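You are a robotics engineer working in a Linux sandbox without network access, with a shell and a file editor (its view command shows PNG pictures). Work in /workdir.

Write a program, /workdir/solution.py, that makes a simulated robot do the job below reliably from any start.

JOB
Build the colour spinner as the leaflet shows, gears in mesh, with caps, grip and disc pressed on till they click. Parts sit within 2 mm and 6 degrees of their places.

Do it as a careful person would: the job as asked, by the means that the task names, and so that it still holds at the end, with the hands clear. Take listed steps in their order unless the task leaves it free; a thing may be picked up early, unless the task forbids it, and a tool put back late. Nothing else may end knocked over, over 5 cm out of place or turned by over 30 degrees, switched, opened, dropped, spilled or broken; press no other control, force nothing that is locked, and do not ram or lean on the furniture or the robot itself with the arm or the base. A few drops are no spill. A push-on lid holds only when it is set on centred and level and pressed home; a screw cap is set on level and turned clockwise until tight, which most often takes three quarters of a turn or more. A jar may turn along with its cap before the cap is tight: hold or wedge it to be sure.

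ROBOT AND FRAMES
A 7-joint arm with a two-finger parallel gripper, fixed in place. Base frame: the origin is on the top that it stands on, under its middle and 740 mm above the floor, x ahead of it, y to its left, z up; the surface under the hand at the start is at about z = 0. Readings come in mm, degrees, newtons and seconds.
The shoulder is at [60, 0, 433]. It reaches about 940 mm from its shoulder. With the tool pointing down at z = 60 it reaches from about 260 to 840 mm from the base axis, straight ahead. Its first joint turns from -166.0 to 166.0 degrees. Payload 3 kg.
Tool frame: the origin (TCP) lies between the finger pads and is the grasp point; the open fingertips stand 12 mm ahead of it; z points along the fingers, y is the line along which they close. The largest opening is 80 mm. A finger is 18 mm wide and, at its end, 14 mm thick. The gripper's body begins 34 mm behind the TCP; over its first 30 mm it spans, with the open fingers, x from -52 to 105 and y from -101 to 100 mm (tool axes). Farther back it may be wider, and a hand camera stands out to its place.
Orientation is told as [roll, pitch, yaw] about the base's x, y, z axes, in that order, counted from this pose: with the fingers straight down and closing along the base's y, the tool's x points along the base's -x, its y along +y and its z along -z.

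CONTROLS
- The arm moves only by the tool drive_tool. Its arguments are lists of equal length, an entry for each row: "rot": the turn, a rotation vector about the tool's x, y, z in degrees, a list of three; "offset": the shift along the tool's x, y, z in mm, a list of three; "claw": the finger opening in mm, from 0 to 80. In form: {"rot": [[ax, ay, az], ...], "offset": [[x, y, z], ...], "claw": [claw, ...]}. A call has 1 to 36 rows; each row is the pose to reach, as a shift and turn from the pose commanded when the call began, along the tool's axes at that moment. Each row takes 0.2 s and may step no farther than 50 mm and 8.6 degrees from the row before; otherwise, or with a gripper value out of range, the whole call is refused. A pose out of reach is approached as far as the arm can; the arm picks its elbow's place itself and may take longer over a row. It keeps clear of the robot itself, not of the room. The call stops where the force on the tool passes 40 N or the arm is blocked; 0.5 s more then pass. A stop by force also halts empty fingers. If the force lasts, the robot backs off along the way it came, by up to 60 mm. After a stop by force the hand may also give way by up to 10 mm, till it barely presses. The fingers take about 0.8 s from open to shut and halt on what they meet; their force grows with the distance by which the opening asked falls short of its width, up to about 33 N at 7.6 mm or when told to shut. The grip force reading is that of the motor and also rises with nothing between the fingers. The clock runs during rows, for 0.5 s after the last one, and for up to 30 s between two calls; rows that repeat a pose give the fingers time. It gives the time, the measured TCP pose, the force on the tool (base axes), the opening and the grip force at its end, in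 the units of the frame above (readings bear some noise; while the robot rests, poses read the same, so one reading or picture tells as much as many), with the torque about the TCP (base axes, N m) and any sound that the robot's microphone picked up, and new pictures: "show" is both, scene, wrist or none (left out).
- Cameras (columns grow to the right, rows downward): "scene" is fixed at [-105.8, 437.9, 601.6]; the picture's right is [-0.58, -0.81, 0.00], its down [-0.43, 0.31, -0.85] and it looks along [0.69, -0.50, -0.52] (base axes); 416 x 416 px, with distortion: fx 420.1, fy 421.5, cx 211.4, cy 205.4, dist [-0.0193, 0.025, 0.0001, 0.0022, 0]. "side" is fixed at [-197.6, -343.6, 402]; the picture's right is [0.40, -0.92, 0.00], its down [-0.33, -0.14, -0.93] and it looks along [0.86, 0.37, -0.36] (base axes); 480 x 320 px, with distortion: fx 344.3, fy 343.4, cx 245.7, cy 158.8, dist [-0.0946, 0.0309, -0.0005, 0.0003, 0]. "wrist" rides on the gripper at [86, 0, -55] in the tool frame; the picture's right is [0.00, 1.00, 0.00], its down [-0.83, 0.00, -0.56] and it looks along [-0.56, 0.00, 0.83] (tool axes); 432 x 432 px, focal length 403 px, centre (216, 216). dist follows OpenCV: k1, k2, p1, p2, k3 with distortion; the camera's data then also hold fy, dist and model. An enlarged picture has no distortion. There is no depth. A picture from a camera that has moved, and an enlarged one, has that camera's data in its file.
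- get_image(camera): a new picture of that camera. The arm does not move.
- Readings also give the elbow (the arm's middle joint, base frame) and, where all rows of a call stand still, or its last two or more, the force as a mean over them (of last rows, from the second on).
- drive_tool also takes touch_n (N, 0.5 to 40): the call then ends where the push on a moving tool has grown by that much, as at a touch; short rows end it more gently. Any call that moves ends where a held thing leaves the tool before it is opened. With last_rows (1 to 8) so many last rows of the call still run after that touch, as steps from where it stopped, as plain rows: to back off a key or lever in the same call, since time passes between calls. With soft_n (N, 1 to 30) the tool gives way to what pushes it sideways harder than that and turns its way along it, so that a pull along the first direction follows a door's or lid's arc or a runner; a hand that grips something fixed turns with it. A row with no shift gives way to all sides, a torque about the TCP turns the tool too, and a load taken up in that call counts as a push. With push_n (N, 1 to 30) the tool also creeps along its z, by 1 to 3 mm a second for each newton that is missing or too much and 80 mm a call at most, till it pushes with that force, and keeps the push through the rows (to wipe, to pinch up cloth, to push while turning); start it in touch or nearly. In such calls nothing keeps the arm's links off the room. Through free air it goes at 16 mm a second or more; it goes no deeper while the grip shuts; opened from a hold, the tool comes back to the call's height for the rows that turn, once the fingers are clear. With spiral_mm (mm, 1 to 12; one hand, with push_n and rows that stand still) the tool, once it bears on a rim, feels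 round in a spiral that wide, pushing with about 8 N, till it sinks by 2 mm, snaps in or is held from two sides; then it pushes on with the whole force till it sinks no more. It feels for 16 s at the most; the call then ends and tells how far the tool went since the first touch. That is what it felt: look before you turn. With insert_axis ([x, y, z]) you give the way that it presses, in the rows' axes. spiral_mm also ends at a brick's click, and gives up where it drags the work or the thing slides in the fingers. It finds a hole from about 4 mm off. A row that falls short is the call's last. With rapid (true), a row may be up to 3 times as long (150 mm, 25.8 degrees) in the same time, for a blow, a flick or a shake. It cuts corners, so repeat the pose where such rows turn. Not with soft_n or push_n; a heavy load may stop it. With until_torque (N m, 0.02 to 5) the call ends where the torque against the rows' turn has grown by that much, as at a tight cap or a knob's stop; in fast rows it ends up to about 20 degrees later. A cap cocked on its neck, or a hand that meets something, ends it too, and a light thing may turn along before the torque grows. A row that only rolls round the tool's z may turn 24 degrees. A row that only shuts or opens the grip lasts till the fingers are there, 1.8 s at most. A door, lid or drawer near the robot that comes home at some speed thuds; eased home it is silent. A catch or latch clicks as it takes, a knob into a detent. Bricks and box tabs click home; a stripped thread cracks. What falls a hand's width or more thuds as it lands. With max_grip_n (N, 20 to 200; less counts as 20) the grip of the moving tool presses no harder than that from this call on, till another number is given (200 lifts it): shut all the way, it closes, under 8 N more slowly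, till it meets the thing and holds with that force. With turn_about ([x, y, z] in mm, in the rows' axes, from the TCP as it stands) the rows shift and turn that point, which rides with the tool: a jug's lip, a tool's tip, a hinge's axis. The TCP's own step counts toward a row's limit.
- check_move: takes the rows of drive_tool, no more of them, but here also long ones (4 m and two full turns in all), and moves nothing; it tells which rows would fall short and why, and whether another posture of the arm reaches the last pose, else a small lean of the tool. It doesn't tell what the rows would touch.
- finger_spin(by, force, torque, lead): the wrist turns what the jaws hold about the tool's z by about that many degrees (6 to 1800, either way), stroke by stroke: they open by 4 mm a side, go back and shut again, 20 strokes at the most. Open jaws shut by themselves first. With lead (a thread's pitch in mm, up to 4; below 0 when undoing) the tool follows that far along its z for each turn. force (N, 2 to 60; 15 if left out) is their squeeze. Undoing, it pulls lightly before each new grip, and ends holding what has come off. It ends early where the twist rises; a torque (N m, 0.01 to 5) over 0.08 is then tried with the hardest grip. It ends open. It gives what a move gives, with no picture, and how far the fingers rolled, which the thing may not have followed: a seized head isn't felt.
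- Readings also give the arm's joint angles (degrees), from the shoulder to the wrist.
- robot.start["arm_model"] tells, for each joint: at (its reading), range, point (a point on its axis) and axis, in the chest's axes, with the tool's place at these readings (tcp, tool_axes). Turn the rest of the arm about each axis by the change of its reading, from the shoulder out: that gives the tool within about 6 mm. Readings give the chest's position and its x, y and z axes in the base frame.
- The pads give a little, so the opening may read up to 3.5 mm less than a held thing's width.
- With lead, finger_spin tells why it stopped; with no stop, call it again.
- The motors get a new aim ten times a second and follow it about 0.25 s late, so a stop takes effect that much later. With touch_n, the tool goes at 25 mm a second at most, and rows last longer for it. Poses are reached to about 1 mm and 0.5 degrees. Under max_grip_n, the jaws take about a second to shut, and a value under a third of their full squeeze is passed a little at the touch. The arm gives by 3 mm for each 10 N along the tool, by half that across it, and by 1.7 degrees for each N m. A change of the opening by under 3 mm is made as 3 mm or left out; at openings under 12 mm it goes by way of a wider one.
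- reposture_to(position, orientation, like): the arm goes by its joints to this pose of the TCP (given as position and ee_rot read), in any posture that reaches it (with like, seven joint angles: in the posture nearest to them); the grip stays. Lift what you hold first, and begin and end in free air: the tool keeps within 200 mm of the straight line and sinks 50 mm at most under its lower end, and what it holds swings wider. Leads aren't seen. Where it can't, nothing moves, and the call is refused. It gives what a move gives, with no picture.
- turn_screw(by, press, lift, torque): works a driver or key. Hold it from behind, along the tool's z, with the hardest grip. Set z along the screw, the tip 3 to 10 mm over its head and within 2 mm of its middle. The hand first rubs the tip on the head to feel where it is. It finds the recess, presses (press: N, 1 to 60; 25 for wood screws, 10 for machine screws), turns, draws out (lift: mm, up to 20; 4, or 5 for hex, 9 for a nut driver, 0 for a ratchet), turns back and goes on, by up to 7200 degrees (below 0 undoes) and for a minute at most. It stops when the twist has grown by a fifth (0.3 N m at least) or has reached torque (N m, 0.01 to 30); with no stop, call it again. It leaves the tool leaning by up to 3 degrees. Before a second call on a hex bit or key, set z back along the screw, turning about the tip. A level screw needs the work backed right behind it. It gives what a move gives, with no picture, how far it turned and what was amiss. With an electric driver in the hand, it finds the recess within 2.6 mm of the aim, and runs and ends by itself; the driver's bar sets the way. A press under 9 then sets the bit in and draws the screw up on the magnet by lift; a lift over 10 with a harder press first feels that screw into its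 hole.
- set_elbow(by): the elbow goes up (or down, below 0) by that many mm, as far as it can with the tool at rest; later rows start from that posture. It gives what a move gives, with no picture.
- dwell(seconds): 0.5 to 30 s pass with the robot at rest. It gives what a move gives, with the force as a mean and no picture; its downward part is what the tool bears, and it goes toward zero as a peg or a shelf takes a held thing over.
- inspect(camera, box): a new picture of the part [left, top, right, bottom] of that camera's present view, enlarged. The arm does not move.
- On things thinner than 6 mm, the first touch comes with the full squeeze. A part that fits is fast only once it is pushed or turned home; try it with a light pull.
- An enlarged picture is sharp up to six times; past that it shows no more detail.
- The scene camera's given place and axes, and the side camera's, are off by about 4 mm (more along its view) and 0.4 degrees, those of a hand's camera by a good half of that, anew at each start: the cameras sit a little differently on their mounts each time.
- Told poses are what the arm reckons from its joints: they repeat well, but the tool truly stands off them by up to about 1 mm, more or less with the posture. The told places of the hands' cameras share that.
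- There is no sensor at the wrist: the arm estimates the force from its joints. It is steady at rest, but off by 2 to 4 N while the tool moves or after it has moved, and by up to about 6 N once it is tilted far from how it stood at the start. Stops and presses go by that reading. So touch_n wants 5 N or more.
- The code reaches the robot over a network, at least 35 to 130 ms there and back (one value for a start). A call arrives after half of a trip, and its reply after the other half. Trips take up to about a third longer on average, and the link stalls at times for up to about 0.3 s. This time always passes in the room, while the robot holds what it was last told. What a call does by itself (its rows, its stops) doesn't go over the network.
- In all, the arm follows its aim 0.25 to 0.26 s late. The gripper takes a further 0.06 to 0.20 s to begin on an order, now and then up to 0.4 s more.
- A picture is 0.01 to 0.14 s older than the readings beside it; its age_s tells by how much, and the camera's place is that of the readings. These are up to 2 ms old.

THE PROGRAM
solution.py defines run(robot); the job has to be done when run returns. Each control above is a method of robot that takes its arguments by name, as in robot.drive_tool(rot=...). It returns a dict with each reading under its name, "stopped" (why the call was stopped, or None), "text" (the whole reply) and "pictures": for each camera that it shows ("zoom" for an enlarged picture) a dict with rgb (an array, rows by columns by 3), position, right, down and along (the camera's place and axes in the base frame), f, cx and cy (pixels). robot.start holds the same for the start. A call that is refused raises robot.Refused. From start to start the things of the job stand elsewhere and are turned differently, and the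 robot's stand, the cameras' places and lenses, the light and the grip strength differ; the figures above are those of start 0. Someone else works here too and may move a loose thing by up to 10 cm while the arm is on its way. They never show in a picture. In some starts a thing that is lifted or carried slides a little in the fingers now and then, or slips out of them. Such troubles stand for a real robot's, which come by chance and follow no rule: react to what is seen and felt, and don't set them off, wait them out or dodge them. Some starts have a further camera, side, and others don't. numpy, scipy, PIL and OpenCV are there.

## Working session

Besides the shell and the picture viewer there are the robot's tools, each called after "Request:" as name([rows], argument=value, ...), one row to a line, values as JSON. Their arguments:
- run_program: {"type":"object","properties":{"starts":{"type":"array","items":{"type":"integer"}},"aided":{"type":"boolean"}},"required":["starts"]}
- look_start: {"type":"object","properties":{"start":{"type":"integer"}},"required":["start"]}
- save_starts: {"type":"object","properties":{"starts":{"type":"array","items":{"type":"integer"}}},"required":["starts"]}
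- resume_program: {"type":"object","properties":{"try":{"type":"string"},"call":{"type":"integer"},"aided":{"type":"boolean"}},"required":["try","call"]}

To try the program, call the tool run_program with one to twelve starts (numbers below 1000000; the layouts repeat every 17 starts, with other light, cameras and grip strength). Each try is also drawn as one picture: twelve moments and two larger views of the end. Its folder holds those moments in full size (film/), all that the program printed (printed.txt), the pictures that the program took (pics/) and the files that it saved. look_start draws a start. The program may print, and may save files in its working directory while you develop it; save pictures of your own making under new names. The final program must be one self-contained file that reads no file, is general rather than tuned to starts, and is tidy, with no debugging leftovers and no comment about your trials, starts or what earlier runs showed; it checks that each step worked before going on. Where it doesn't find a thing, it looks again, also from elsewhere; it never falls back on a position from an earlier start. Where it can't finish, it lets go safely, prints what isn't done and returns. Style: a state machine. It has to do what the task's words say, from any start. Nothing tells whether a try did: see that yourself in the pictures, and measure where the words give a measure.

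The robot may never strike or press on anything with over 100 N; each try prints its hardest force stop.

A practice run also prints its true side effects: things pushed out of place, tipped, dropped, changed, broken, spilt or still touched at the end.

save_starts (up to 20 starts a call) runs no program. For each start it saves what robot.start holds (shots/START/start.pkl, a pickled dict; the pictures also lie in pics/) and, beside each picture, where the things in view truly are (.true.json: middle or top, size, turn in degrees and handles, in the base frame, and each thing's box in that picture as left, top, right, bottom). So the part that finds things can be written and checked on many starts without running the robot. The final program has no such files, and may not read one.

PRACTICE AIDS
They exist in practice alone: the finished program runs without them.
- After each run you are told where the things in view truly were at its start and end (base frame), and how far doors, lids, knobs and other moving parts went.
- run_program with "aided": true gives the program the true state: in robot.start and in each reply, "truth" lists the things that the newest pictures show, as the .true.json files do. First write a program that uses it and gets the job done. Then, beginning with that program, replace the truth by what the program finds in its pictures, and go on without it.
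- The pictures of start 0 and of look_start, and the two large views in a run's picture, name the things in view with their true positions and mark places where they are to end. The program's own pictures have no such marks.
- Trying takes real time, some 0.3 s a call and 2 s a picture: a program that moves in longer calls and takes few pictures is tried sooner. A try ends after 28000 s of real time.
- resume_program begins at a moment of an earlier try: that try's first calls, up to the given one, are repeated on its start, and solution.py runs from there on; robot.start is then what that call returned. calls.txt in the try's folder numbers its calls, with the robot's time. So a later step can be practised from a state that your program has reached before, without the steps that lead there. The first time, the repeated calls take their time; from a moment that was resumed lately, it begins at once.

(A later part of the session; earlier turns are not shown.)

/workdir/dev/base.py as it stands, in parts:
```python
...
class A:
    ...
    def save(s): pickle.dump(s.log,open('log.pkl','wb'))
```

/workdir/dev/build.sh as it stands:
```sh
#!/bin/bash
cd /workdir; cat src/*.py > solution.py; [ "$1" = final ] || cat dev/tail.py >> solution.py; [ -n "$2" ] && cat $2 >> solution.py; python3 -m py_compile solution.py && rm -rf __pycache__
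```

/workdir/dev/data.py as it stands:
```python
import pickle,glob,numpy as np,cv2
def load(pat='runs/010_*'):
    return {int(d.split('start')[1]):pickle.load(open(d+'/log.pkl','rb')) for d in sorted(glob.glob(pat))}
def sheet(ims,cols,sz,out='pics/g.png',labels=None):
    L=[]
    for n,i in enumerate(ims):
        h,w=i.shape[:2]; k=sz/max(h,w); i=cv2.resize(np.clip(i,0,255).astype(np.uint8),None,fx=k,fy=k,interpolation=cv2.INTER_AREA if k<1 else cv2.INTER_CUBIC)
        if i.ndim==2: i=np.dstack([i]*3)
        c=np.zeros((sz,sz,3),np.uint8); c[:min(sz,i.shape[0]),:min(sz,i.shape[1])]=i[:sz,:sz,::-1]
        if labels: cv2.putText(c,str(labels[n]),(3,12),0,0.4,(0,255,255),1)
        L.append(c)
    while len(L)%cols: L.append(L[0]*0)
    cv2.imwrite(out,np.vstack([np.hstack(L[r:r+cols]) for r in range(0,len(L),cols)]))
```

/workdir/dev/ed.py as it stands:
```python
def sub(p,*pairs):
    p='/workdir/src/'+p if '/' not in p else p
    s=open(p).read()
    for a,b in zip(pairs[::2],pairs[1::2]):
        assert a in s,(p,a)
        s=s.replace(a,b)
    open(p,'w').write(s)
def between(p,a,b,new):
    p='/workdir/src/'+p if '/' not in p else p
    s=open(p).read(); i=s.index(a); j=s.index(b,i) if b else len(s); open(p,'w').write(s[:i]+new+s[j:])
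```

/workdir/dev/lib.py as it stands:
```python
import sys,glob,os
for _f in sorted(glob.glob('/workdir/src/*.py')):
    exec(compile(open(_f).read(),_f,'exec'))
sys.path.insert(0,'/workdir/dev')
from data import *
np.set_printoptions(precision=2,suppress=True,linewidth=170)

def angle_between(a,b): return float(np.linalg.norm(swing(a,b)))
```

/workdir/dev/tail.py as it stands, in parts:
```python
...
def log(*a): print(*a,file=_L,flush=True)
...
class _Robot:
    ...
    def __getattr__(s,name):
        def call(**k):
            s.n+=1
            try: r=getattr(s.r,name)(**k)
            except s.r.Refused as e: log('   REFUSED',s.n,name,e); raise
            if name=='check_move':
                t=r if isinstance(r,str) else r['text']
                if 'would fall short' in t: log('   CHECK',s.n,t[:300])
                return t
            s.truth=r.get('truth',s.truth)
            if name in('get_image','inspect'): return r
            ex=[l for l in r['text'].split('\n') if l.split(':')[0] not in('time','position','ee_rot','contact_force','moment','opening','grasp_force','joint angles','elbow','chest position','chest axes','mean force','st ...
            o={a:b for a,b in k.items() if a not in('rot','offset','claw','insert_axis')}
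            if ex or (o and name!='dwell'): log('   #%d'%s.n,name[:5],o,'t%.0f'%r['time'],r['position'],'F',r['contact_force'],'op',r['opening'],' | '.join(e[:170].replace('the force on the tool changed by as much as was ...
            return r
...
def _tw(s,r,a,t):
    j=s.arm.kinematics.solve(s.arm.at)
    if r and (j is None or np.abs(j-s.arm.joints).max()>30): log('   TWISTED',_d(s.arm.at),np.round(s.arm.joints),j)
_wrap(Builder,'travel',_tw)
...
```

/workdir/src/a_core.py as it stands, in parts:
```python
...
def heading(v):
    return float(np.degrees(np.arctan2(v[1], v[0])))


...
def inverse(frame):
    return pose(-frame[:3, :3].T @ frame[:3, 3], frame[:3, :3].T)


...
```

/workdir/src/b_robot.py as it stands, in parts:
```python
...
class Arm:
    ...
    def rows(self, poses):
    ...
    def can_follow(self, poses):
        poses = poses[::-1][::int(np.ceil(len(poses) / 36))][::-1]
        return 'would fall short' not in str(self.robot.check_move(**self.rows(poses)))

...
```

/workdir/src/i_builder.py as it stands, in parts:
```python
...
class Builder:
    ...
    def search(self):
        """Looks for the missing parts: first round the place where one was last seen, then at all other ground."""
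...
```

```bash
cd /workdir; cat dev/an.py | head -40; sed -i 's/np.abs(j-s.arm.joints).max()>30/np.abs(j-s.arm.joints).max()>95/' dev/tail.py; python3 dev/an.py 24 -q; grep -n "at 5[0-9] N" runs/024_start106/log.txt | cut -c1-200
```

```text
#!/usr/bin/env python3
"""an.py run-number... : terse summary of runs"""
import sys,glob,re,os
SH={'NUDGE':'N','APPROACH':'a','GRASP':'g','CARRY':'c','INSERT':'i','VERIFY':'v','PRESS':'p','SET_DOWN':'D','LOST':'L','SEARCH':'S','GIVE_UP':'!','FINISH':'F','END':'','NEXT_STEP':' ','FIND_PLATE':'f','CALIBRATE':'k','SURVEY':'u'}
args=[a for a in sys.argv[1:] if not a.startswith('-')]; verbose='-q' not in sys.argv
nums=[]
for a in args:
    if '-' in a: x,y=a.split('-'); nums+=range(int(x),int(y)+1)
    else: nums.append(int(a))
for n in nums:
    for d in glob.glob('/workdir/runs/%03d_*'%n):
        if not os.path.exists(d+'/log.txt'): print(os.path.basename(d),'no log'); continue
        L=open(d+'/log.txt').read().split('\n'); seq=''; notes=[]; step=''; last=''
        for l in L:
            l=l.strip()
            if l.startswith('>'):
                w=l.split(); seq+=SH.get(w[1],w[1]); last=' '.join(w[2:5])
                if w[1]=='APPROACH': step=' '.join(w[5:7])+w[-1][-1:]
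                continue
            m=re.search(r' q(\d\.\d\d)',l); bad=False
            if re.search(r'REFUSED|TWISTED|ROUTE|hardest|passed its|CHECK|FAILED|NO ROUTE|NOT TRACKED|Traceback|Error|spiral|thud|blocked|force passed|left the|plan grasp None|setting_down None',l): bad=True
            if m and re.search(r'held|upright|sight',l) and (float(m[1])<0.5 or 'False' in l or 'none' in l): bad=True
            mm=re.match(r'plate moved (\S+) (\S+) (\S+)deg',l)
            if mm and (abs(float(mm[1]))+abs(float(mm[2]))>2.5 or abs(float(mm[3]))>1): bad=True
            if "touch_n': 8" in l and 'touch' in l.split('op')[-1]: bad=True
            mm=re.search(r'moved \[(.*?)\] turned \[(.*?)\]',l)
            if mm and (max(abs(float(x)) for x in mm[1].split())>2.5 or max(abs(float(x)) for x in mm[2].split())>4): bad=True
            if bad: notes.append('    %s| %s'%(step,re.sub(r' +',' ',l).replace('drive ','').replace("'",'')[:150]))
        print(os.path.basename(d),last,seq.replace('agciv','.').replace('agcipv',':').replace(' ','_').replace('._','.').replace(':_',':'))
        if verbose: print('\n'.join(notes[:14]+['    +%d more'%(len(notes)-14)]*(len(notes)>14))) if notes else None
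024_start109 #434 t596 cpu105 ku_......aLS_.:::agcD::F
024_start103 #445 t558 cpu87 fku_agcD.....aLS_..:::agcD::F
024_start110 #438 t532 cpu89 ku_....aa...:::agcDagcD::F
024_start105 #461 t575 cpu95 fku_.....aLS_..:::agcDagcD::F
024_start108 #437 t532 cpu89 fku_.......:::agaLS_agcD::F
024_start106 #534 t716 cpu125 fkuS_....a...::aNaNagcDagcD:agcDagcD::F
024_start104 #489 t636 cpu103 ku_.....agcLS_agcD..agcLS_:::agcDagcD::F
024_start107 #486 t632 cpu111 ku_.......::agaLS_agcD:agccDagcDagccipv_:F
351:   #520 drive {'touch_n': 40.0} t703 [427.3, 344.6, 84.9] F [1.7, 0.6, 2.2] op 51.0 stopped in row 5: the force on the tool passed its limit at 51 N (the readings are from after the stop); the com
```

```bash
cd /workdir; F='s/stopped in row//; s/the force on the tool passed its limit//; s/(the readings.*//; s/drive //'; awk '/colour disc on/{f=1} f' runs/024_start106/log.txt | grep -v "plan \|TWISTED\|set_e" | sed "$F" | cut -c1-150; echo; awk '/crank grip on/{f=1} /colour disc on/{f=0} f' runs/024_start107/log.txt | grep -v "plan \|TWISTED\|set_e" | sed "$F" | cut -c1-150 | tail -32; grep "plate moved" runs/024_start107/log.txt | awk '{if ($3*$3+$4*$4>1.5) print NR, $0}'
```

```text
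> APPROACH #497 t674 cpu122 colour disc on the tall pinion
   v69 loose colour disc q0.78 [-110.9  -98.1   11.8] tilt0.1 spin134.7  0.2s
> GRASP #502 t679 cpu124 
   #504 {'touch_n': 8} t684 [399.4, 455.2, 27.4] F [-0.6, -0.7, 2.0] op 65.9 
> CARRY #507 t688 cpu124 
   v70 held colour disc q0.43 moved [-0.4 -0.2  0.5] turned [ 0.2 -0.3 -0. ]  0.3s
   plate moved -0.59 -0.05 -0.00deg
   v71 sight tall pinion q0.65 True
> INSERT #512 t691 cpu124 
   #516 {'touch_n': 16.0} t696 [426.8, 344.5, 86.7] F [-4.2, -3.2, 15.3] op 51.0 
   #517 {'touch_n': 16.0} t698 [426.7, 344.5, 85.6] F [0.2, -2.1, 3.5] op 51.0  3: touch
> PRESS #517 t698 cpu124 
   #518 {'push_n': 30.0} t700 [427.3, 344.6, 84.6] F [-7.8, -8.6, 31.1] op 51.0 
   #520 {'touch_n': 40.0} t703 [427.3, 344.6, 84.9] F [1.7, 0.6, 2.2] op 51.0  5:  at 51 N 
   #522 {'push_n': 30.0, 'spiral_mm': 2} t707 [426.9, 344.2, 79.5] F [-2.0, -1.3, 1.2] op 51.0 the tool went since the first touch: [-0.6, -0.2, -5.2]
> VERIFY #526 t711 cpu125 
   plate moved 0.26 -0.35 0.03deg
   v72 upright colour disc q0.69 [-51.5   0.3  65.4] tilt0.7 spin134.6  0.2s
> NEXT_STEP #531 t713 cpu125 
> FINISH #531 t713 cpu125 
> END #534 t716 cpu125 

> CARRY #385 t490 cpu99 
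   v62 held crank grip q0.62 moved [ 0.4  0.  -0.3] turned [-0.   0.2 -0.2]  0.3s
> SET_DOWN #389 t497 cpu101 
   #391 {'touch_n': 6} t501 [405.6, 44.8, 27.6] F [0.4, 0.2, 1.2] op 14.0  5: touch
> APPROACH #394 t504 cpu101 crank grip on the crank gear
   v63 loose crank grip q0.81 [  95.9 -107.5   19.5] tilt90.1 spin153.1  0.5s
> GRASP #400 t515 cpu104 
   #402 {'touch_n': 8} t521 [409.7, 42.2, 28.2] F [0.1, 1.2, 0.2] op 29.1 
> CARRY #405 t524 cpu104 
   v64 held crank grip q0.61 moved [-0.   0.2 -0.2] turned [-0.  -0.1 -0.1]  0.3s
> SET_DOWN #410 t532 cpu105 
   #412 {'touch_n': 6} t536 [451.7, 50.2, 28.7] F [-1.4, -1.6, 2.2] op 14.0  5: touch
> APPROACH #415 t539 cpu105 crank grip on the crank gear
   v65 loose crank grip q0.85 [  39.7 -105.1   12.1] tilt0.1 spin-179.9  0.4s
> GRASP #419 t545 cpu106 
   #421 {'touch_n': 8} t550 [455.0, 45.5, 28.6] F [-1.1, -0.1, 0.0] op 29.1 
> CARRY #424 t554 cpu106 
   v66 held crank grip q0.70 moved [-0.7  0.2 -0.1] turned [ 0.  -0.5 -0. ]  0.3s
   plate moved -0.19 0.00 -0.00deg
   v67 sight crank gear q0.62 True
> CARRY #429 t557 cpu107 
   v68 held crank grip q0.65 moved [-0.2  0.   0.1] turned [-0.   0.2 -0. ]  0.3s
   plate moved 0.86 -0.21 -0.00deg
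   v69 sight crank gear q0.64 True
> INSERT #436 t568 cpu108 
   #440 {'touch_n': 16.0} t573 [423.7, -58.7, 91.0] F [0.9, 0.4, -0.2] op 14.3  4: touch
> PRESS #440 t573 cpu108 
   #441 {'push_n': 30.0} t575 [424.3, -59.2, 77.7] F [-1.4, 0.7, 1.1] op 14.3 heard: snap |  7:  at 40 N 
> VERIFY #445 t579 cpu108 
   plate moved -0.56 0.07 0.01deg
   v70 upright crank grip q0.83 [69.4 -0.9 63.5] tilt0.1 spin54.1  0.2s
> NEXT_STEP #451 t584 cpu109 
25    plate moved 1.26 3.84 -2.14deg
```

```bash
cd /workdir; F='s/stopped in row//; s/the force on the tool passed its limit//; s/(the readings.*//; s/drive //'; sed -n 14,36p runs/024_start107/log.txt | grep -v "TWISTED\|set_e" | sed "$F" | cut -c1-150; grep "#522" runs/024_start106/log.txt | cut -c100-300; grep -h "upright crank gear" runs/024*/log.txt | cut -c1-80
```

```text
   v7 loose crank grip q0.58 [-168.    83.5    6.4] tilt97.1 spin-89.5  1.5s
   v8 loose axle cap q0.83 [ -58.5 -114.6   12. ] tilt0.1 spin179.2  0.8s
   v9 loose axle cap q0.78 [-165.4 -100.6   12. ] tilt0.0 spin179.2  0.8s
   v10 loose crank gear q0.64 [168.3  52.8  12. ] tilt0.0 spin-50.5  2.5s
   v11 loose crank grip q0.84 [110.3 -62.7  19.5] tilt90.0 spin94.0  1.2s
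   v12 loose yellow gear q0.63 [259.8   9.9  12. ] tilt0.1 spin-180.0  1.7s
   v13 loose medium spacer q0.74 [224.9 -59.9  12. ] tilt0.2 spin179.8  0.8s
   v14 loose axle cap q0.80 [ 282.7 -124.8   12. ] tilt0.1 spin-178.2  1.0s
> NEXT_STEP #63 t63 cpu22 
> APPROACH #63 t63 cpu22 tall pinion on axle A
   plan grasp [ 646.6 -140.6   39.9] y60 p0 r0 c1 0.4s
   v15 loose tall pinion q0.67 [-151.1   82.1   -0. ] tilt0.2 spin162.2  1.1s
   plan grasp [ 646.4 -140.6   39.9] y60 p-0 r-0 c0 0.4s
> GRASP #67 t72 cpu23 
   #69 {'touch_n': 8} t78 [646.2, -140.8, 40.4] F [0.6, -0.2, -1.1] op 28.6 
> CARRY #72 t81 cpu23 
   plan fitting [546.9 -58.8  61.9] y60 p-0 r-0 c0 0.0s
   v16 held tall pinion q0.48 moved [0.4 0.3 0.5] turned [-0.2  0.4 -0. ]  0.8s
   plate moved 0.07 0.01 0.00deg
   v17 sight axle tip q0.78 True
   plan fitting [547.2 -58.6  62.4] y60 p-0 r-0 c0 0.0s
> INSERT #77 t84 cpu24 
   #81 {'touch_n': 16.0} t91 [547.2, -59.0, 62.1] F [-0.4, 0.2, 2.9] op 13.5 
0 the tool went since the first touch: [-0.6, -0.2, -5.2] | heard: snap | stopped in row 10: it sank and bears again, or is held from two sides; the commanded pose is now the measured one
   v43 upright crank gear q0.61 [52.   0.3 51.4] tilt1.5 spin-0.8  0.6s
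   v43 upright crank gear q0.60 [51.8  0.  51.7] tilt0.9 spin-0.7  0.6s
   v44 upright crank gear q0.63 [51.9 -0.1 51.5] tilt0.9 spin0.2  0.6s
   v42 upright crank gear q0.61 [51.7 -0.1 51.3] tilt0.9 spin1.2  0.6s
   v42 upright crank gear q0.59 [51.8  0.3 51. ] tilt1.9 spin-1.6  0.7s
   v40 upright crank gear q0.60 [52.1  0.2 51.4] tilt1.4 spin-1.8  0.6s
   v48 upright crank gear q0.60 [51.4  0.1 51.6] tilt0.9 spin-0.5  0.6s
   v41 upright crank gear q0.59 [51.7  0.  51.4] tilt0.8 spin-1.3  0.7s
```

```bash
cd /workdir; cat > /tmp/h3.py <<'E'
exec(open('/workdir/dev/lib.py').read())
import re,pickle
TR={103:-1,104:-2,105:3,106:3,107:-1,108:-3,109:-5,110:-1,102:1,119:5}
for s,tr in TR.items():
    d=glob.glob('/workdir/runs/02[34]_start%d'%s)[0]; L=open(d+'/log.txt').read().split('\n'); D=pickle.load(open(d+'/views.pkl','rb'))
    a=max(i for i,l in enumerate(L) if 'sight crank gear' in l); v=D['views'][int(L[a].split()[0][1:])]; P=v['plate']
    sp=heading((inverse(P)@v['frame'])[:,0])
    b=next(i for i in range(a,len(L)) if L[i].startswith('> INSERT')); p=np.array(re.search(r'\[(.*?)\]',L[b-1])[1].split(),float)
    c=next(i for i in range(b,len(L)) if L[i].startswith('> VERIFY'))
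    dy=[round((np.array(re.search(r't\d+ \[(.*?)\]',l)[1].split(','),float)-p)@P[:3,1],1) for l in L[b:c] if ' drive ' in l]
    print(s,'true',tr,'sight spin %.1f'%sp,'dy',np.array(dy),'pred %.1f'%(sp+dy[-1]*3.3))
E
python3 /tmp/h3.py; grep -n "plate moved 1.26" -B12 runs/024_start107/log.txt | grep -v "plan \|TWISTED\|set_e" | cut -c1-170
```

```text
103 true -1 sight spin -1.1 dy [ 0.1 -0.1] pred -1.4
104 true -2 sight spin -1.6 dy [0.5 0.6] pred 0.4
105 true 3 sight spin 0.2 dy [-0.3  0.5] pred 1.9
106 true 3 sight spin 1.1 dy [1.  1.7] pred 6.8
107 true -1 sight spin -1.9 dy [0.4 0.9] pred 1.1
108 true -3 sight spin -2.2 dy [0.3 0.7] pred 0.1
109 true -5 sight spin -4.0 dy [-0.6 -0.1] pred -4.3
110 true -1 sight spin -1.2 dy [0.8 0.6] pred 0.8
102 true 1 sight spin 1.3 dy [0.3 0.1] pred 1.6
119 true 5 sight spin -2.0 dy [-0.8 -0.  -0.2  1.4  1.5] pred 2.9
331-   plate moved -0.38 0.17 -0.00deg
332-   v73 sight tall pinion q0.63 True
334-> INSERT #466 t602 cpu111 
335-   #470 drive {'touch_n': 16.0} t607 [547.3, -59.2, 86.5] F [-0.1, 0.7, 2.4] op 51.2 stopped in row 4: touch
336-   #471 drive {'touch_n': 16.0} t608 [547.5, -59.3, 86.6] F [-0.1, 0.4, 1.9] op 51.2 stopped in row 3: touch
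337-   #472 drive {'push_n': 10, 'spiral_mm': 4} t618 [544.5, -65.0, 82.1] F [1.0, 0.8, -0.4] op 51.2 the tool went since the first touch: [-3.0, -5.9, -4.4] | stopped in
338-   #473 drive {'touch_n': 16.0} t619 [544.8, -65.1, 82.0] F [-0.4, 1.0, 4.0] op 51.2 
339-> PRESS #473 t619 cpu111 
340-   #474 drive {'push_n': 30.0} t622 [545.6, -65.4, 79.5] F [-6.1, 2.3, 28.0] op 51.2 heard: snap
341-> VERIFY #478 t627 cpu111 
343:   plate moved 1.26 3.84 -2.14deg
```

```bash
cd /workdir; cat > solution.py <<'E'
def run(robot):
    for d in (10, 900):
        r = robot.check_move(rot=[[0,0,0]], offset=[[-d,0,0]], claw=[80])
        print(type(r), list(r) if isinstance(r, dict) else '', r['text'][:300] if isinstance(r, dict) else r[:300])
E
```

```text
(no output)
```

Request:
run_program(starts=[0], aided=true)

```text
start 0: the program ran to its end; ended at 0 s after 2 calls; force stops 0; side effects: none; picture: runs/025_start0/film.png
truly, at the start (base frame, mm): gear plate middle [495.0, -60.0, 46.0], turned -180.0 degrees; tall pinion middle [465.0, -159.0, 26.0], turned 89.0 degrees; short spacer middle [780.0, 120.0, 5.0], turned 114.0 degrees; medium spacer middle [286.0, 20.0, 22.0], turned -90.0 degrees; long spacer middle [654.0, -10.0, 27.0], turned -87.0 degrees; double gear middle [787.0, -46.0, 22.0], turned 115.0 degrees; double gear middle [235.0, -70.0, 22.0], turned -180.0 degrees; crank gear middle [335.0, -70.0, 25.0], turned -180.0 degrees; axle cap middle [673.0, 107.0, 7.0], turned 12.0 degrees; axle cap middle [489.0, 65.0, 19.0], turned -26.0 degrees; axle cap middle [215.0, -129.0, 7.0], turned -85.0 degrees; crank grip middle [439.0, 59.0, 20.0], turned -178.0 degrees; colour disc middle [605.0, 38.0, 18.0], turned 180.0 degrees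; gear project board middle [495.0, -20.0, 10.0], turned 180.0 degrees
truly, at the end (base frame, mm): gear plate middle [495.0, -60.0, 46.0], turned -180.0 degrees; tall pinion middle [465.0, -159.0, 26.0], turned 89.0 degrees; short spacer middle [780.0, 120.0, 5.0], turned 114.0 degrees; medium spacer middle [286.0, 20.0, 22.0], turned -90.0 degrees; long spacer middle [654.0, -10.0, 27.0], turned -87.0 degrees; double gear middle [787.0, -46.0, 22.0], turned 115.0 degrees; double gear middle [235.0, -70.0, 22.0], turned -180.0 degrees; crank gear middle [335.0, -70.0, 25.0], turned -180.0 degrees; axle cap middle [673.0, 107.0, 7.0], turned 12.0 degrees; axle cap middle [489.0, 65.0, 19.0], turned -26.0 degrees; axle cap middle [215.0, -129.0, 7.0], turned -85.0 degrees; crank grip middle [439.0, 59.0, 20.0], turned -178.0 degrees; colour disc middle [605.0, 38.0, 18.0], turned 180.0 degrees; gear project board middle [495.0, -20.0, 10.0], turned 180.0 degrees
<class 'dict'> ['stopped', 'text', 'every row is in reach', 'truth', 'pictures'] every row is in reach
<class 'dict'> ['stopped', 'text', 'would fall short', 'truth', 'pictures'] would fall short: row 1 (row 1: the arm is stretched; short by 561.0 mm and 0.0 degrees; no clear posture reaches the last pose from here)
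```

```bash
cd /workdir; python3 - <<'E'
exec(open('dev/ed.py').read())
sub('b_robot.py',"str(self.robot.check_move(**self.rows(poses)))","self.robot.check_move(**self.rows(poses))['text']")
sub('/workdir/dev/tail.py',"                return t\n","                return r\n")
E
dev/build.sh final; tail -5 solution.py; grep -n "open(\|pickle\|truth\|#" solution.py | grep -v "# --"
```

```text
        return State.END


def run(robot):
    Builder(robot).run()
374:# Parts are not pushed beyond these bounds, which keep them off the table's edges.
380:# The white bar and the letters A to D on the plate: middle, half size and area.
986:# What a plan costs more if the part has to be stood up first, or even laid down and then stood up.
1653:# The camera's turn about the plate, its slant and its distance.
```

Request:
run_program(starts=[111,112,113,114,115,116,117,118])

```text
start 111: the program ran to its end; ended at 551 s after 460 calls; force stops 0; side effects: none; picture: runs/026_start111/film.png
truly, at the start (base frame, mm): gear plate middle [392.0, 308.0, 46.0], turned -135.0 degrees; tall pinion middle [522.0, 369.0, 38.0], turned -77.0 degrees; short spacer middle [380.0, 526.0, 5.0], turned 40.0 degrees; medium spacer middle [207.0, 244.0, 22.0], turned -140.0 degrees; long spacer middle [532.0, 533.0, 27.0], turned 175.0 degrees; double gear middle [563.0, 458.0, 22.0], turned 77.0 degrees; double gear middle [216.0, 117.0, 22.0], turned -135.0 degrees; crank gear middle [320.0, 87.0, 13.0], turned -134.0 degrees; axle cap middle [462.0, 619.0, 7.0], turned 65.0 degrees; axle cap middle [340.0, 428.0, 19.0], turned -43.0 degrees; axle cap middle [231.0, 62.0, 19.0], turned 159.0 degrees; crank grip middle [229.0, 307.0, 20.0], turned -69.0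 degrees; colour disc middle [401.0, 455.0, 18.0], turned -135.0 degrees; gear project board middle [364.0, 336.0, 10.0], turned -135.0 degrees; colour spinner leaflet middle [639.0, 191.0, 133.0], turned -131.0 degrees
truly, at the end (base frame, mm): gear plate middle [392.0, 305.0, 46.0], turned -136.0 degrees; tall pinion middle [429.0, 341.0, 48.0], turned -55.0 degrees; short spacer middle [404.0, 317.0, 27.0], turned 105.0 degrees; medium spacer middle [380.0, 293.0, 32.0], turned -77.0 degrees; long spacer middle [355.0, 269.0, 37.0], turned -117.0 degrees; double gear middle [404.0, 317.0, 42.0], turned 54.0 degrees; double gear middle [380.0, 293.0, 52.0], turned -107.0 degrees; crank gear middle [355.0, 269.0, 65.0], turned -135.0 degrees; axle cap middle [355.0, 269.0, 78.0], turned 106.0 degrees; axle cap middle [404.0, 317.0, 58.0], turned -19.0 degrees; axle cap middle [380.0, 293.0, 68.0], turned -166.0 degrees; crank grip middle [342.0, 256.0, 75.0], turned -151.0 degrees; colour disc middle [429.0, 341.0, 72.0], turned -126.0 degrees; gear project board middle [364.0, 336.0, 10.0], turned -135.0 degrees; colour spinner leaflet middle [639.0, 191.0, 133.0], turned -131.0 degrees
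The colour spinner is built.

start 112: the program ran to its end; ended at 651 s after 495 calls; force stops 0; side effects: none; picture: runs/026_start112/film.png
truly, at the start (base frame, mm): gear plate middle [495.0, -110.0, 46.0], turned -180.0 degrees; tall pinion middle [628.0, -235.0, 11.0], turned 177.0 degrees; short spacer middle [690.0, 8.0, 17.0], turned -167.0 degrees; medium spacer middle [273.0, -20.0, 22.0], turned -166.0 degrees; long spacer middle [767.0, -10.0, 27.0], turned 44.0 degrees; double gear middle [755.0, -120.0, 22.0], turned -180.0 degrees; double gear middle [235.0, -120.0, 22.0], turned -180.0 degrees; crank gear middle [253.0, -206.0, 13.0], turned -112.0 degrees; axle cap middle [702.0, -54.0, 19.0], turned 56.0 degrees; axle cap middle [653.0, -109.0, 19.0], turned -139.0 degrees; axle cap middle [244.0, 56.0, 7.0], turned 29.0 degrees; crank grip middle [489.0, 13.0, 20.0], turned 132.0 degrees; colour disc middle [605.0, -12.0, 18.0], turned -180.0 degrees; gear project board middle [495.0, -70.0, 10.0], turned -180.0 degrees; colour spinner leaflet middle [559.0, -403.0, 133.0], turned 163.0 degrees
truly, at the end (base frame, mm): gear plate middle [494.0, -111.0, 46.0], turned 179.0 degrees; tall pinion middle [545.0, -112.0, 48.0], turned -110.0 degrees; short spacer middle [511.0, -111.0, 27.0], turned -63.0 degrees; medium spacer middle [477.0, -111.0, 32.0], turned 168.0 degrees; long spacer middle [442.0, -111.0, 37.0], turned 95.0 degrees; double gear middle [511.0, -111.0, 42.0], turned -167.0 degrees; double gear middle [477.0, -111.0, 52.0], turned -154.0 degrees; crank gear middle [442.0, -111.0, 65.0], turned -179.0 degrees; axle cap middle [476.0, -111.0, 68.0], turned 75.0 degrees; axle cap middle [511.0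, -111.0, 58.0], turned -115.0 degrees; axle cap middle [442.0, -111.0, 78.0], turned 41.0 degrees; crank grip middle [424.0, -111.0, 75.0], turned -164.0 degrees; colour disc middle [545.0, -112.0, 72.0], turned -180.0 degrees; gear project board middle [495.0, -70.0, 10.0], turned -180.0 degrees; colour spinner leaflet middle [559.0, -403.0, 133.0], turned 163.0 degrees
The colour spinner is built.

start 113: the program ran to its end; ended at 551 s after 450 calls; force stops 0; side effects: none; picture: runs/026_start113/film.png
truly, at the start (base frame, mm): gear plate middle [343.0, -357.0, 46.0], turned 135.0 degrees; tall pinion middle [333.0, -223.0, 38.0], turned -35.0 degrees; short spacer middle [578.0, -428.0, 17.0], turned -18.0 degrees; medium spacer middle [247.0, -214.0, 22.0], turned 6.0 degrees; long spacer middle [491.0, -467.0, 27.0], turned 51.0 degrees; double gear middle [577.0, -543.0, 22.0], turned 136.0 degrees; double gear middle [152.0, -180.0, 22.0], turned 135.0 degrees; crank gear middle [161.0, -271.0, 22.0], turned 49.0 degrees; axle cap middle [652.0, -457.0, 7.0], turned 53.0 degrees; axle cap middle [259.0, -256.0, 19.0], turned -152.0 degrees; axle cap middle [192.0, -104.0, 19.0], turned -171.0 degrees; crank grip middle [374.0, -255.0, 19.0], turned -69.0 degrees; colour disc middle [490.0, -366.0, 18.0], turned 135.0 degrees; gear project board middle [371.0, -329.0, 10.0], turned 135.0 degrees
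truly, at the end (base frame, mm): gear plate middle [343.0, -357.0, 46.0], turned 135.0 degrees; tall pinion middle [379.0, -394.0, 48.0], turned -34.0 degrees; short spacer middle [355.0, -370.0, 27.0], turned 48.0 degrees; medium spacer middle [331.0, -345.0, 32.0], turned 48.0 degrees; long spacer middle [307.0, -321.0, 37.0], turned 123.0 degrees; double gear middle [355.0, -370.0, 42.0], turned 161.0 degrees; double gear middle [331.0, -345.0, 52.0], turned 139.0 degrees; crank gear middle [306.0, -321.0, 65.0], turned 134.0 degrees; axle cap middle [306.0, -321.0, 78.0], turned 133.0 degrees; axle cap middle [355.0, -370.0, 58.0], turned -153.0 degrees; axle cap middle [331.0, -345.0, 68.0], turned 159.0 degrees; crank grip middle [294.0, -308.0, 75.0], turned -60.0 degrees; colour disc middle [379.0, -394.0, 72.0], turned 136.0 degrees; gear project board middle [371.0, -329.0, 10.0], turned 135.0 degrees; colour spinner leaflet middle [240.0, -619.0, 133.0], turned 147.0 degrees
The colour spinner is built.

start 114: the program ran to its end; ended at 528 s after 440 calls; force stops 0; side effects: none; picture: runs/026_start114/film.png
truly, at the start (base frame, mm): gear plate middle [495.0, -60.0, 46.0], turned -180.0 degrees; tall pinion middle [620.0, -148.0, 26.0], turned -42.0 degrees; short spacer middle [651.0, 111.0, 5.0], turned 141.0 degrees; medium spacer middle [280.0, 23.0, 22.0], turned 12.0 degrees; long spacer middle [662.0, 50.0, 27.0], turned -66.0 degrees; double gear middle [760.0, -26.0, 22.0], turned -43.0 degrees; double gear middle [235.0, -70.0, 22.0], turned -180.0 degrees; crank gear middle [271.0, -161.0, 13.0], turned 97.0 degrees; axle cap middle [698.0, 111.0, 7.0], turned 121.0 degrees; axle cap middle [382.0,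 -77.0, 19.0], turned 69.0 degrees; axle cap middle [231.0, 74.0, 19.0], turned -151.0 degrees; crank grip middle [493.0, 46.0, 20.0], turned -79.0 degrees; colour disc middle [605.0, 38.0, 18.0], turned -180.0 degrees; gear project board middle [495.0, -20.0, 10.0], turned -180.0 degrees
truly, at the end (base frame, mm): gear plate middle [494.0, -60.0, 46.0], turned 180.0 degrees; tall pinion middle [546.0, -60.0, 48.0], turned -42.0 degrees; short spacer middle [511.0, -60.0, 27.0], turned -154.0 degrees; medium spacer middle [477.0, -60.0, 32.0], turned -37.0 degrees; long spacer middle [442.0, -59.0, 37.0], turned -6.0 degrees; double gear middle [512.0, -60.0, 42.0], turned -13.0 degrees; double gear middle [477.0, -59.0, 52.0], turned -175.0 degrees; crank gear middle [443.0, -59.0, 65.0], turned 179.0 degrees; axle cap middle [477.0, -60.0, 68.0], turned 138.0 degrees; axle cap middle [511.0, -60.0, 58.0], turned 69.0 degrees; axle cap middle [442.0, -59.0, 78.0], turned -151.0 degrees; crank grip middle [425.0, -59.0, 75.0], turned -162.0 degrees; colour disc middle [546.0, -60.0, 72.0], turned -180.0 degrees; gear project board middle [495.0, -20.0, 10.0], turned -180.0 degrees; colour spinner leaflet middle [516.0, -328.0, 133.0], turned -178.0 degrees
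The colour spinner is built.

start 115: the program ran to its end; ended at 598 s after 476 calls; force stops 0; side effects: none; picture: runs/026_start115/film.png
truly, at the start (base frame, mm): gear plate middle [495.0, -60.0, 46.0], turned -180.0 degrees; tall pinion middle [634.0, -142.0, 26.0], turned -138.0 degrees; short spacer middle [751.0, 36.0, 17.0], turned 87.0 degrees; medium spacer middle [300.0, 35.0, 22.0], turned -180.0 degrees; long spacer middle [699.0, 79.0, 27.0], turned 100.0 degrees; double gear middle [787.0, -24.0, 22.0], turned 18.0 degrees; double gear middle [235.0, -70.0, 22.0], turned -180.0 degrees; crank gear middle [333.0, -27.0, 25.0], turned -19.0 degrees; axle cap middle [715.0, 9.0, 19.0], turned -103.0 degrees; axle cap middle [368.0, -83.0, 19.0], turned -95.0 degrees; axle cap middle [230.0, 9.0, 19.0], turned -33.0 degrees; crank grip middle [364.0, -139.0, 7.0], turned -78.0 degrees; colour disc middle [605.0, 38.0, 18.0], turned -180.0 degrees; gear project board middle [495.0, -20.0, 10.0], turned -180.0 degrees
truly, at the end (base frame, mm): gear plate middle [495.0, -60.0, 46.0], turned 180.0 degrees; tall pinion middle [547.0, -60.0, 48.0], turned -139.0 degrees; short spacer middle [512.0, -60.0, 27.0], turned 116.0 degrees; medium spacer middle [478.0, -60.0, 32.0], turned -113.0 degrees; long spacer middle [443.0, -60.0, 37.0], turned 171.0 degrees; double gear middle [512.0, -60.0, 42.0], turned 28.0 degrees; double gear middle [478.0, -60.0, 52.0], turned -176.0 degrees; crank gear middle [443.0, -60.0, 65.0], turned 178.0 degrees; axle cap middle [478.0, -60.0, 68.0], turned -85.0 degrees; axle cap middle [512.0, -60.0, 58.0], turned -95.0 degrees; axle cap middle [443.0, -60.0, 78.0], turned -21.0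 degrees; crank grip middle [425.0, -59.0, 75.0], turned -75.0 degrees; colour disc middle [547.0, -60.0, 72.0], turned 180.0 degrees; gear project board middle [495.0, -20.0, 10.0], turned -180.0 degrees; colour spinner leaflet middle [526.0, -307.0, 133.0], turned -179.0 degrees
The colour spinner is built.

start 116: the program ran to its end; ended at 578 s after 464 calls; force stops 0; side effects: none; picture: runs/026_start116/film.png
truly, at the start (base frame, mm): gear plate middle [308.0, -393.0, 46.0], turned 135.0 degrees; tall pinion middle [338.0, -600.0, 11.0], turned 106.0 degrees; short spacer middle [612.0, -463.0, 5.0], turned 113.0 degrees; medium spacer middle [203.0, -237.0, 22.0], turned 55.0 degrees; long spacer middle [518.0, -388.0, 15.0], turned 101.0 degrees; double gear middle [471.0, -560.0, 22.0], turned 61.0 degrees; double gear middle [117.0, -216.0, 22.0], turned 135.0 degrees; crank gear middle [87.0, -323.0, 13.0], turned 54.0 degrees; axle cap middle [575.0, -423.0, 7.0], turned -98.0 degrees; axle cap middle [233.0, -272.0, 19.0], turned -62.0 degrees; axle cap middle [173.0, -175.0, 19.0], turned -117.0 degrees; crank grip middle [374.0, -279.0, 20.0], turned -152.0 degrees; colour disc middle [455.0, -401.0, 18.0], turned 135.0 degrees; gear project board middle [336.0, -364.0, 10.0], turned 135.0 degrees
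truly, at the end (base frame, mm): gear plate middle [307.0, -392.0, 46.0], turned 135.0 degrees; tall pinion middle [344.0, -429.0, 48.0], turned -118.0 degrees; short spacer middle [319.0, -404.0, 27.0], turned 179.0 degrees; medium spacer middle [295.0, -380.0, 32.0], turned 127.0 degrees; long spacer middle [271.0, -355.0, 37.0], turned 178.0 degrees; double gear middle [319.0, -404.0, 42.0], turned 78.0 degrees; double gear middle [295.0, -380.0, 52.0], turned 140.0 degrees; crank gear middle [271.0, -355.0, 65.0], turned 135.0 degrees; axle cap middle [271.0, -355.0, 78.0], turned -57.0 degrees; axle cap middle [319.0, -404.0, 58.0], turned -38.0 degrees; axle cap middle [295.0, -380.0, 68.0], turned -139.0 degrees; crank grip middle [258.0, -343.0, 75.0], turned 116.0 degrees; colour disc middle [344.0, -429.0, 72.0], turned 135.0 degrees; gear project board middle [336.0, -364.0, 10.0], turned 135.0 degrees; colour spinner leaflet middle [143.0, -612.0, 133.0], turned 134.0 degrees
The colour spinner is built.

start 117: the program ran to its end; ended at 499 s after 417 calls; force stops 0; side effects: none; picture: runs/026_start117/film.png
truly, at the start (base frame, mm): gear plate middle [308.0, -393.0, 46.0], turned 135.0 degrees; tall pinion middle [390.0, -487.0, 38.0], turned 170.0 degrees; short spacer middle [567.0, -401.0, 5.0], turned 110.0 degrees; medium spacer middle [175.0, -291.0, 22.0], turned 120.0 degrees; long spacer middle [614.0, -487.0, 15.0], turned 124.0 degrees; double gear middle [488.0, -554.0, 22.0], turned 56.0 degrees; double gear middle [117.0, -216.0, 22.0], turned 135.0 degrees; crank gear middle [100.0, -313.0, 13.0], turned -129.0 degrees; axle cap middle [530.0, -509.0, 19.0], turned -76.0 degrees; axle cap middle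 [334.0, -287.0, 19.0], turned 66.0 degrees; axle cap middle [180.0, -117.0, 19.0], turned -102.0 degrees; crank grip middle [181.0, -368.0, 12.0], turned -94.0 degrees; colour disc middle [455.0, -401.0, 18.0], turned 135.0 degrees; gear project board middle [336.0, -364.0, 10.0], turned 135.0 degrees; colour spinner leaflet middle [49.0, -490.0, 133.0], turned 129.0 degrees
truly, at the end (base frame, mm): gear plate middle [304.0, -392.0, 46.0], turned 134.0 degrees; tall pinion middle [340.0, -430.0, 48.0], turned 121.0 degrees; short spacer middle [316.0, -405.0, 27.0], turned 175.0 degrees; medium spacer middle [292.0, -380.0, 32.0], turned -158.0 degrees; long spacer middle [268.0, -355.0, 37.0], turned -177.0 degrees; double gear middle [316.0, -405.0, 42.0], turned 111.0 degrees; double gear middle [292.0, -380.0, 52.0], turned 141.0 degrees; crank gear middle [268.0, -355.0, 65.0], turned 133.0 degrees; axle cap middle [292.0, -380.0, 68.0], turned -58.0 degrees; axle cap middle [316.0, -405.0, 58.0], turned 89.0 degrees; axle cap middle [268.0, -355.0, 78.0], turned -132.0 degrees; crank grip middle [256.0, -342.0, 75.0], turned -5.0 degrees; colour disc middle [340.0, -430.0, 72.0], turned 135.0 degrees; gear project board middle [336.0, -364.0, 10.0], turned 135.0 degrees; colour spinner leaflet middle [49.0, -490.0, 133.0], turned 129.0 degrees
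The colour spinner is built.

start 118: the program ran to its end; ended at 636 s after 519 calls; force stops 0; side effects: none; picture: runs/026_start118/film.png
truly, at the start (base frame, mm): gear plate middle [392.0, 308.0, 46.0], turned -135.0 degrees; tall pinion middle [286.0, 365.0, 38.0], turned 141.0 degrees; short spacer middle [454.0, 532.0, 17.0], turned -118.0 degrees; medium spacer middle [319.0, 122.0, 10.0], turned -69.0 degrees; long spacer middle [499.0, 442.0, 27.0], turned 131.0 degrees; double gear middle [547.0, 515.0, 22.0], turned 50.0 degrees; double gear middle [216.0, 117.0, 22.0], turned -135.0 degrees; crank gear middle [291.0, 62.0, 13.0], turned 55.0 degrees; axle cap middle [433.0, 584.0, 7.0], turned 58.0 degrees; axle cap middle [447.0, 186.0, 7.0], turned 86.0 degrees; axle cap middle [65.0, 225.0, 7.0], turned -129.0 degrees; crank grip middle [532.0, 340.0, 8.0], turned 35.0 degrees; colour disc middle [401.0, 455.0, 18.0], turned -135.0 degrees; gear project board middle [364.0, 336.0, 10.0], turned -135.0 degrees; colour spinner leaflet middle [543.0, 52.0, 133.0], turned -139.0 degrees
truly, at the end (base frame, mm): gear plate middle [392.0, 307.0, 46.0], turned -135.0 degrees; tall pinion middle [429.0, 344.0, 48.0], turned 147.0 degrees; short spacer middle [404.0, 320.0, 27.0], turned -119.0 degrees; medium spacer middle [380.0, 295.0, 32.0], turned 21.0 degrees; long spacer middle [355.0, 271.0, 37.0], turned -156.0 degrees; double gear middle [404.0, 320.0, 42.0], turned 60.0 degrees; double gear middle [380.0, 295.0, 52.0], turned -108.0 degrees; crank gear middle [355.0, 271.0, 65.0], turned -133.0 degrees; axle cap middle [380.0, 295.0, 68.0], turned 75.0 degrees; axle cap middle [404.0, 319.0, 58.0], turned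 104.0 degrees; axle cap middle [355.0, 271.0, 78.0], turned -153.0 degrees; crank grip middle [343.0, 258.0, 75.0], turned 55.0 degrees; colour disc middle [429.0, 344.0, 72.0], turned -135.0 degrees; gear project board middle [364.0, 336.0, 10.0], turned -135.0 degrees; colour spinner leaflet middle [543.0, 52.0, 133.0], turned -139.0 degrees
The colour spinner is built.
```

```bash
cd /workdir; cat src/*.py | cmp - solution.py && cmp solution.py runs/026_start118/solution.py && echo same; ls -d runs/02[5-9]*; for d in runs/026_*; do echo $d $(grep -ci "snap" $d/calls.txt) $(grep -ci "thud\|left the tool" $d/calls.txt); done; head -5 runs/026_start111/calls.txt | cut -c1-200; python3 - <<'E'
from PIL import Image
import glob
W=Image.new('RGB',(1600,800))
for i,d in enumerate(sorted(glob.glob('/workdir/runs/026_*'))):
    W.paste(Image.open(d+'/film.png').crop((760,600,1160,1000)),(400*(i%4),400*(i//4)))
W.save('/workdir/pics/ends_026.png')
E
```

```text
same
runs/025_start0
runs/026_start111
runs/026_start112
runs/026_start113
runs/026_start114
runs/026_start115
runs/026_start116
runs/026_start117
runs/026_start118
runs/026_start111 0 0
runs/026_start112 0 0
runs/026_start113 0 0
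runs/026_start114 0 0
runs/026_start115 0 0
runs/026_start116 0 0
runs/026_start117 0 0
runs/026_start118 0 0
1 1.4 s drive_tool
2 1.4 s check_move
3 3.8 s drive_tool
4 4.8 s dwell
5 4.9 s get_image
```

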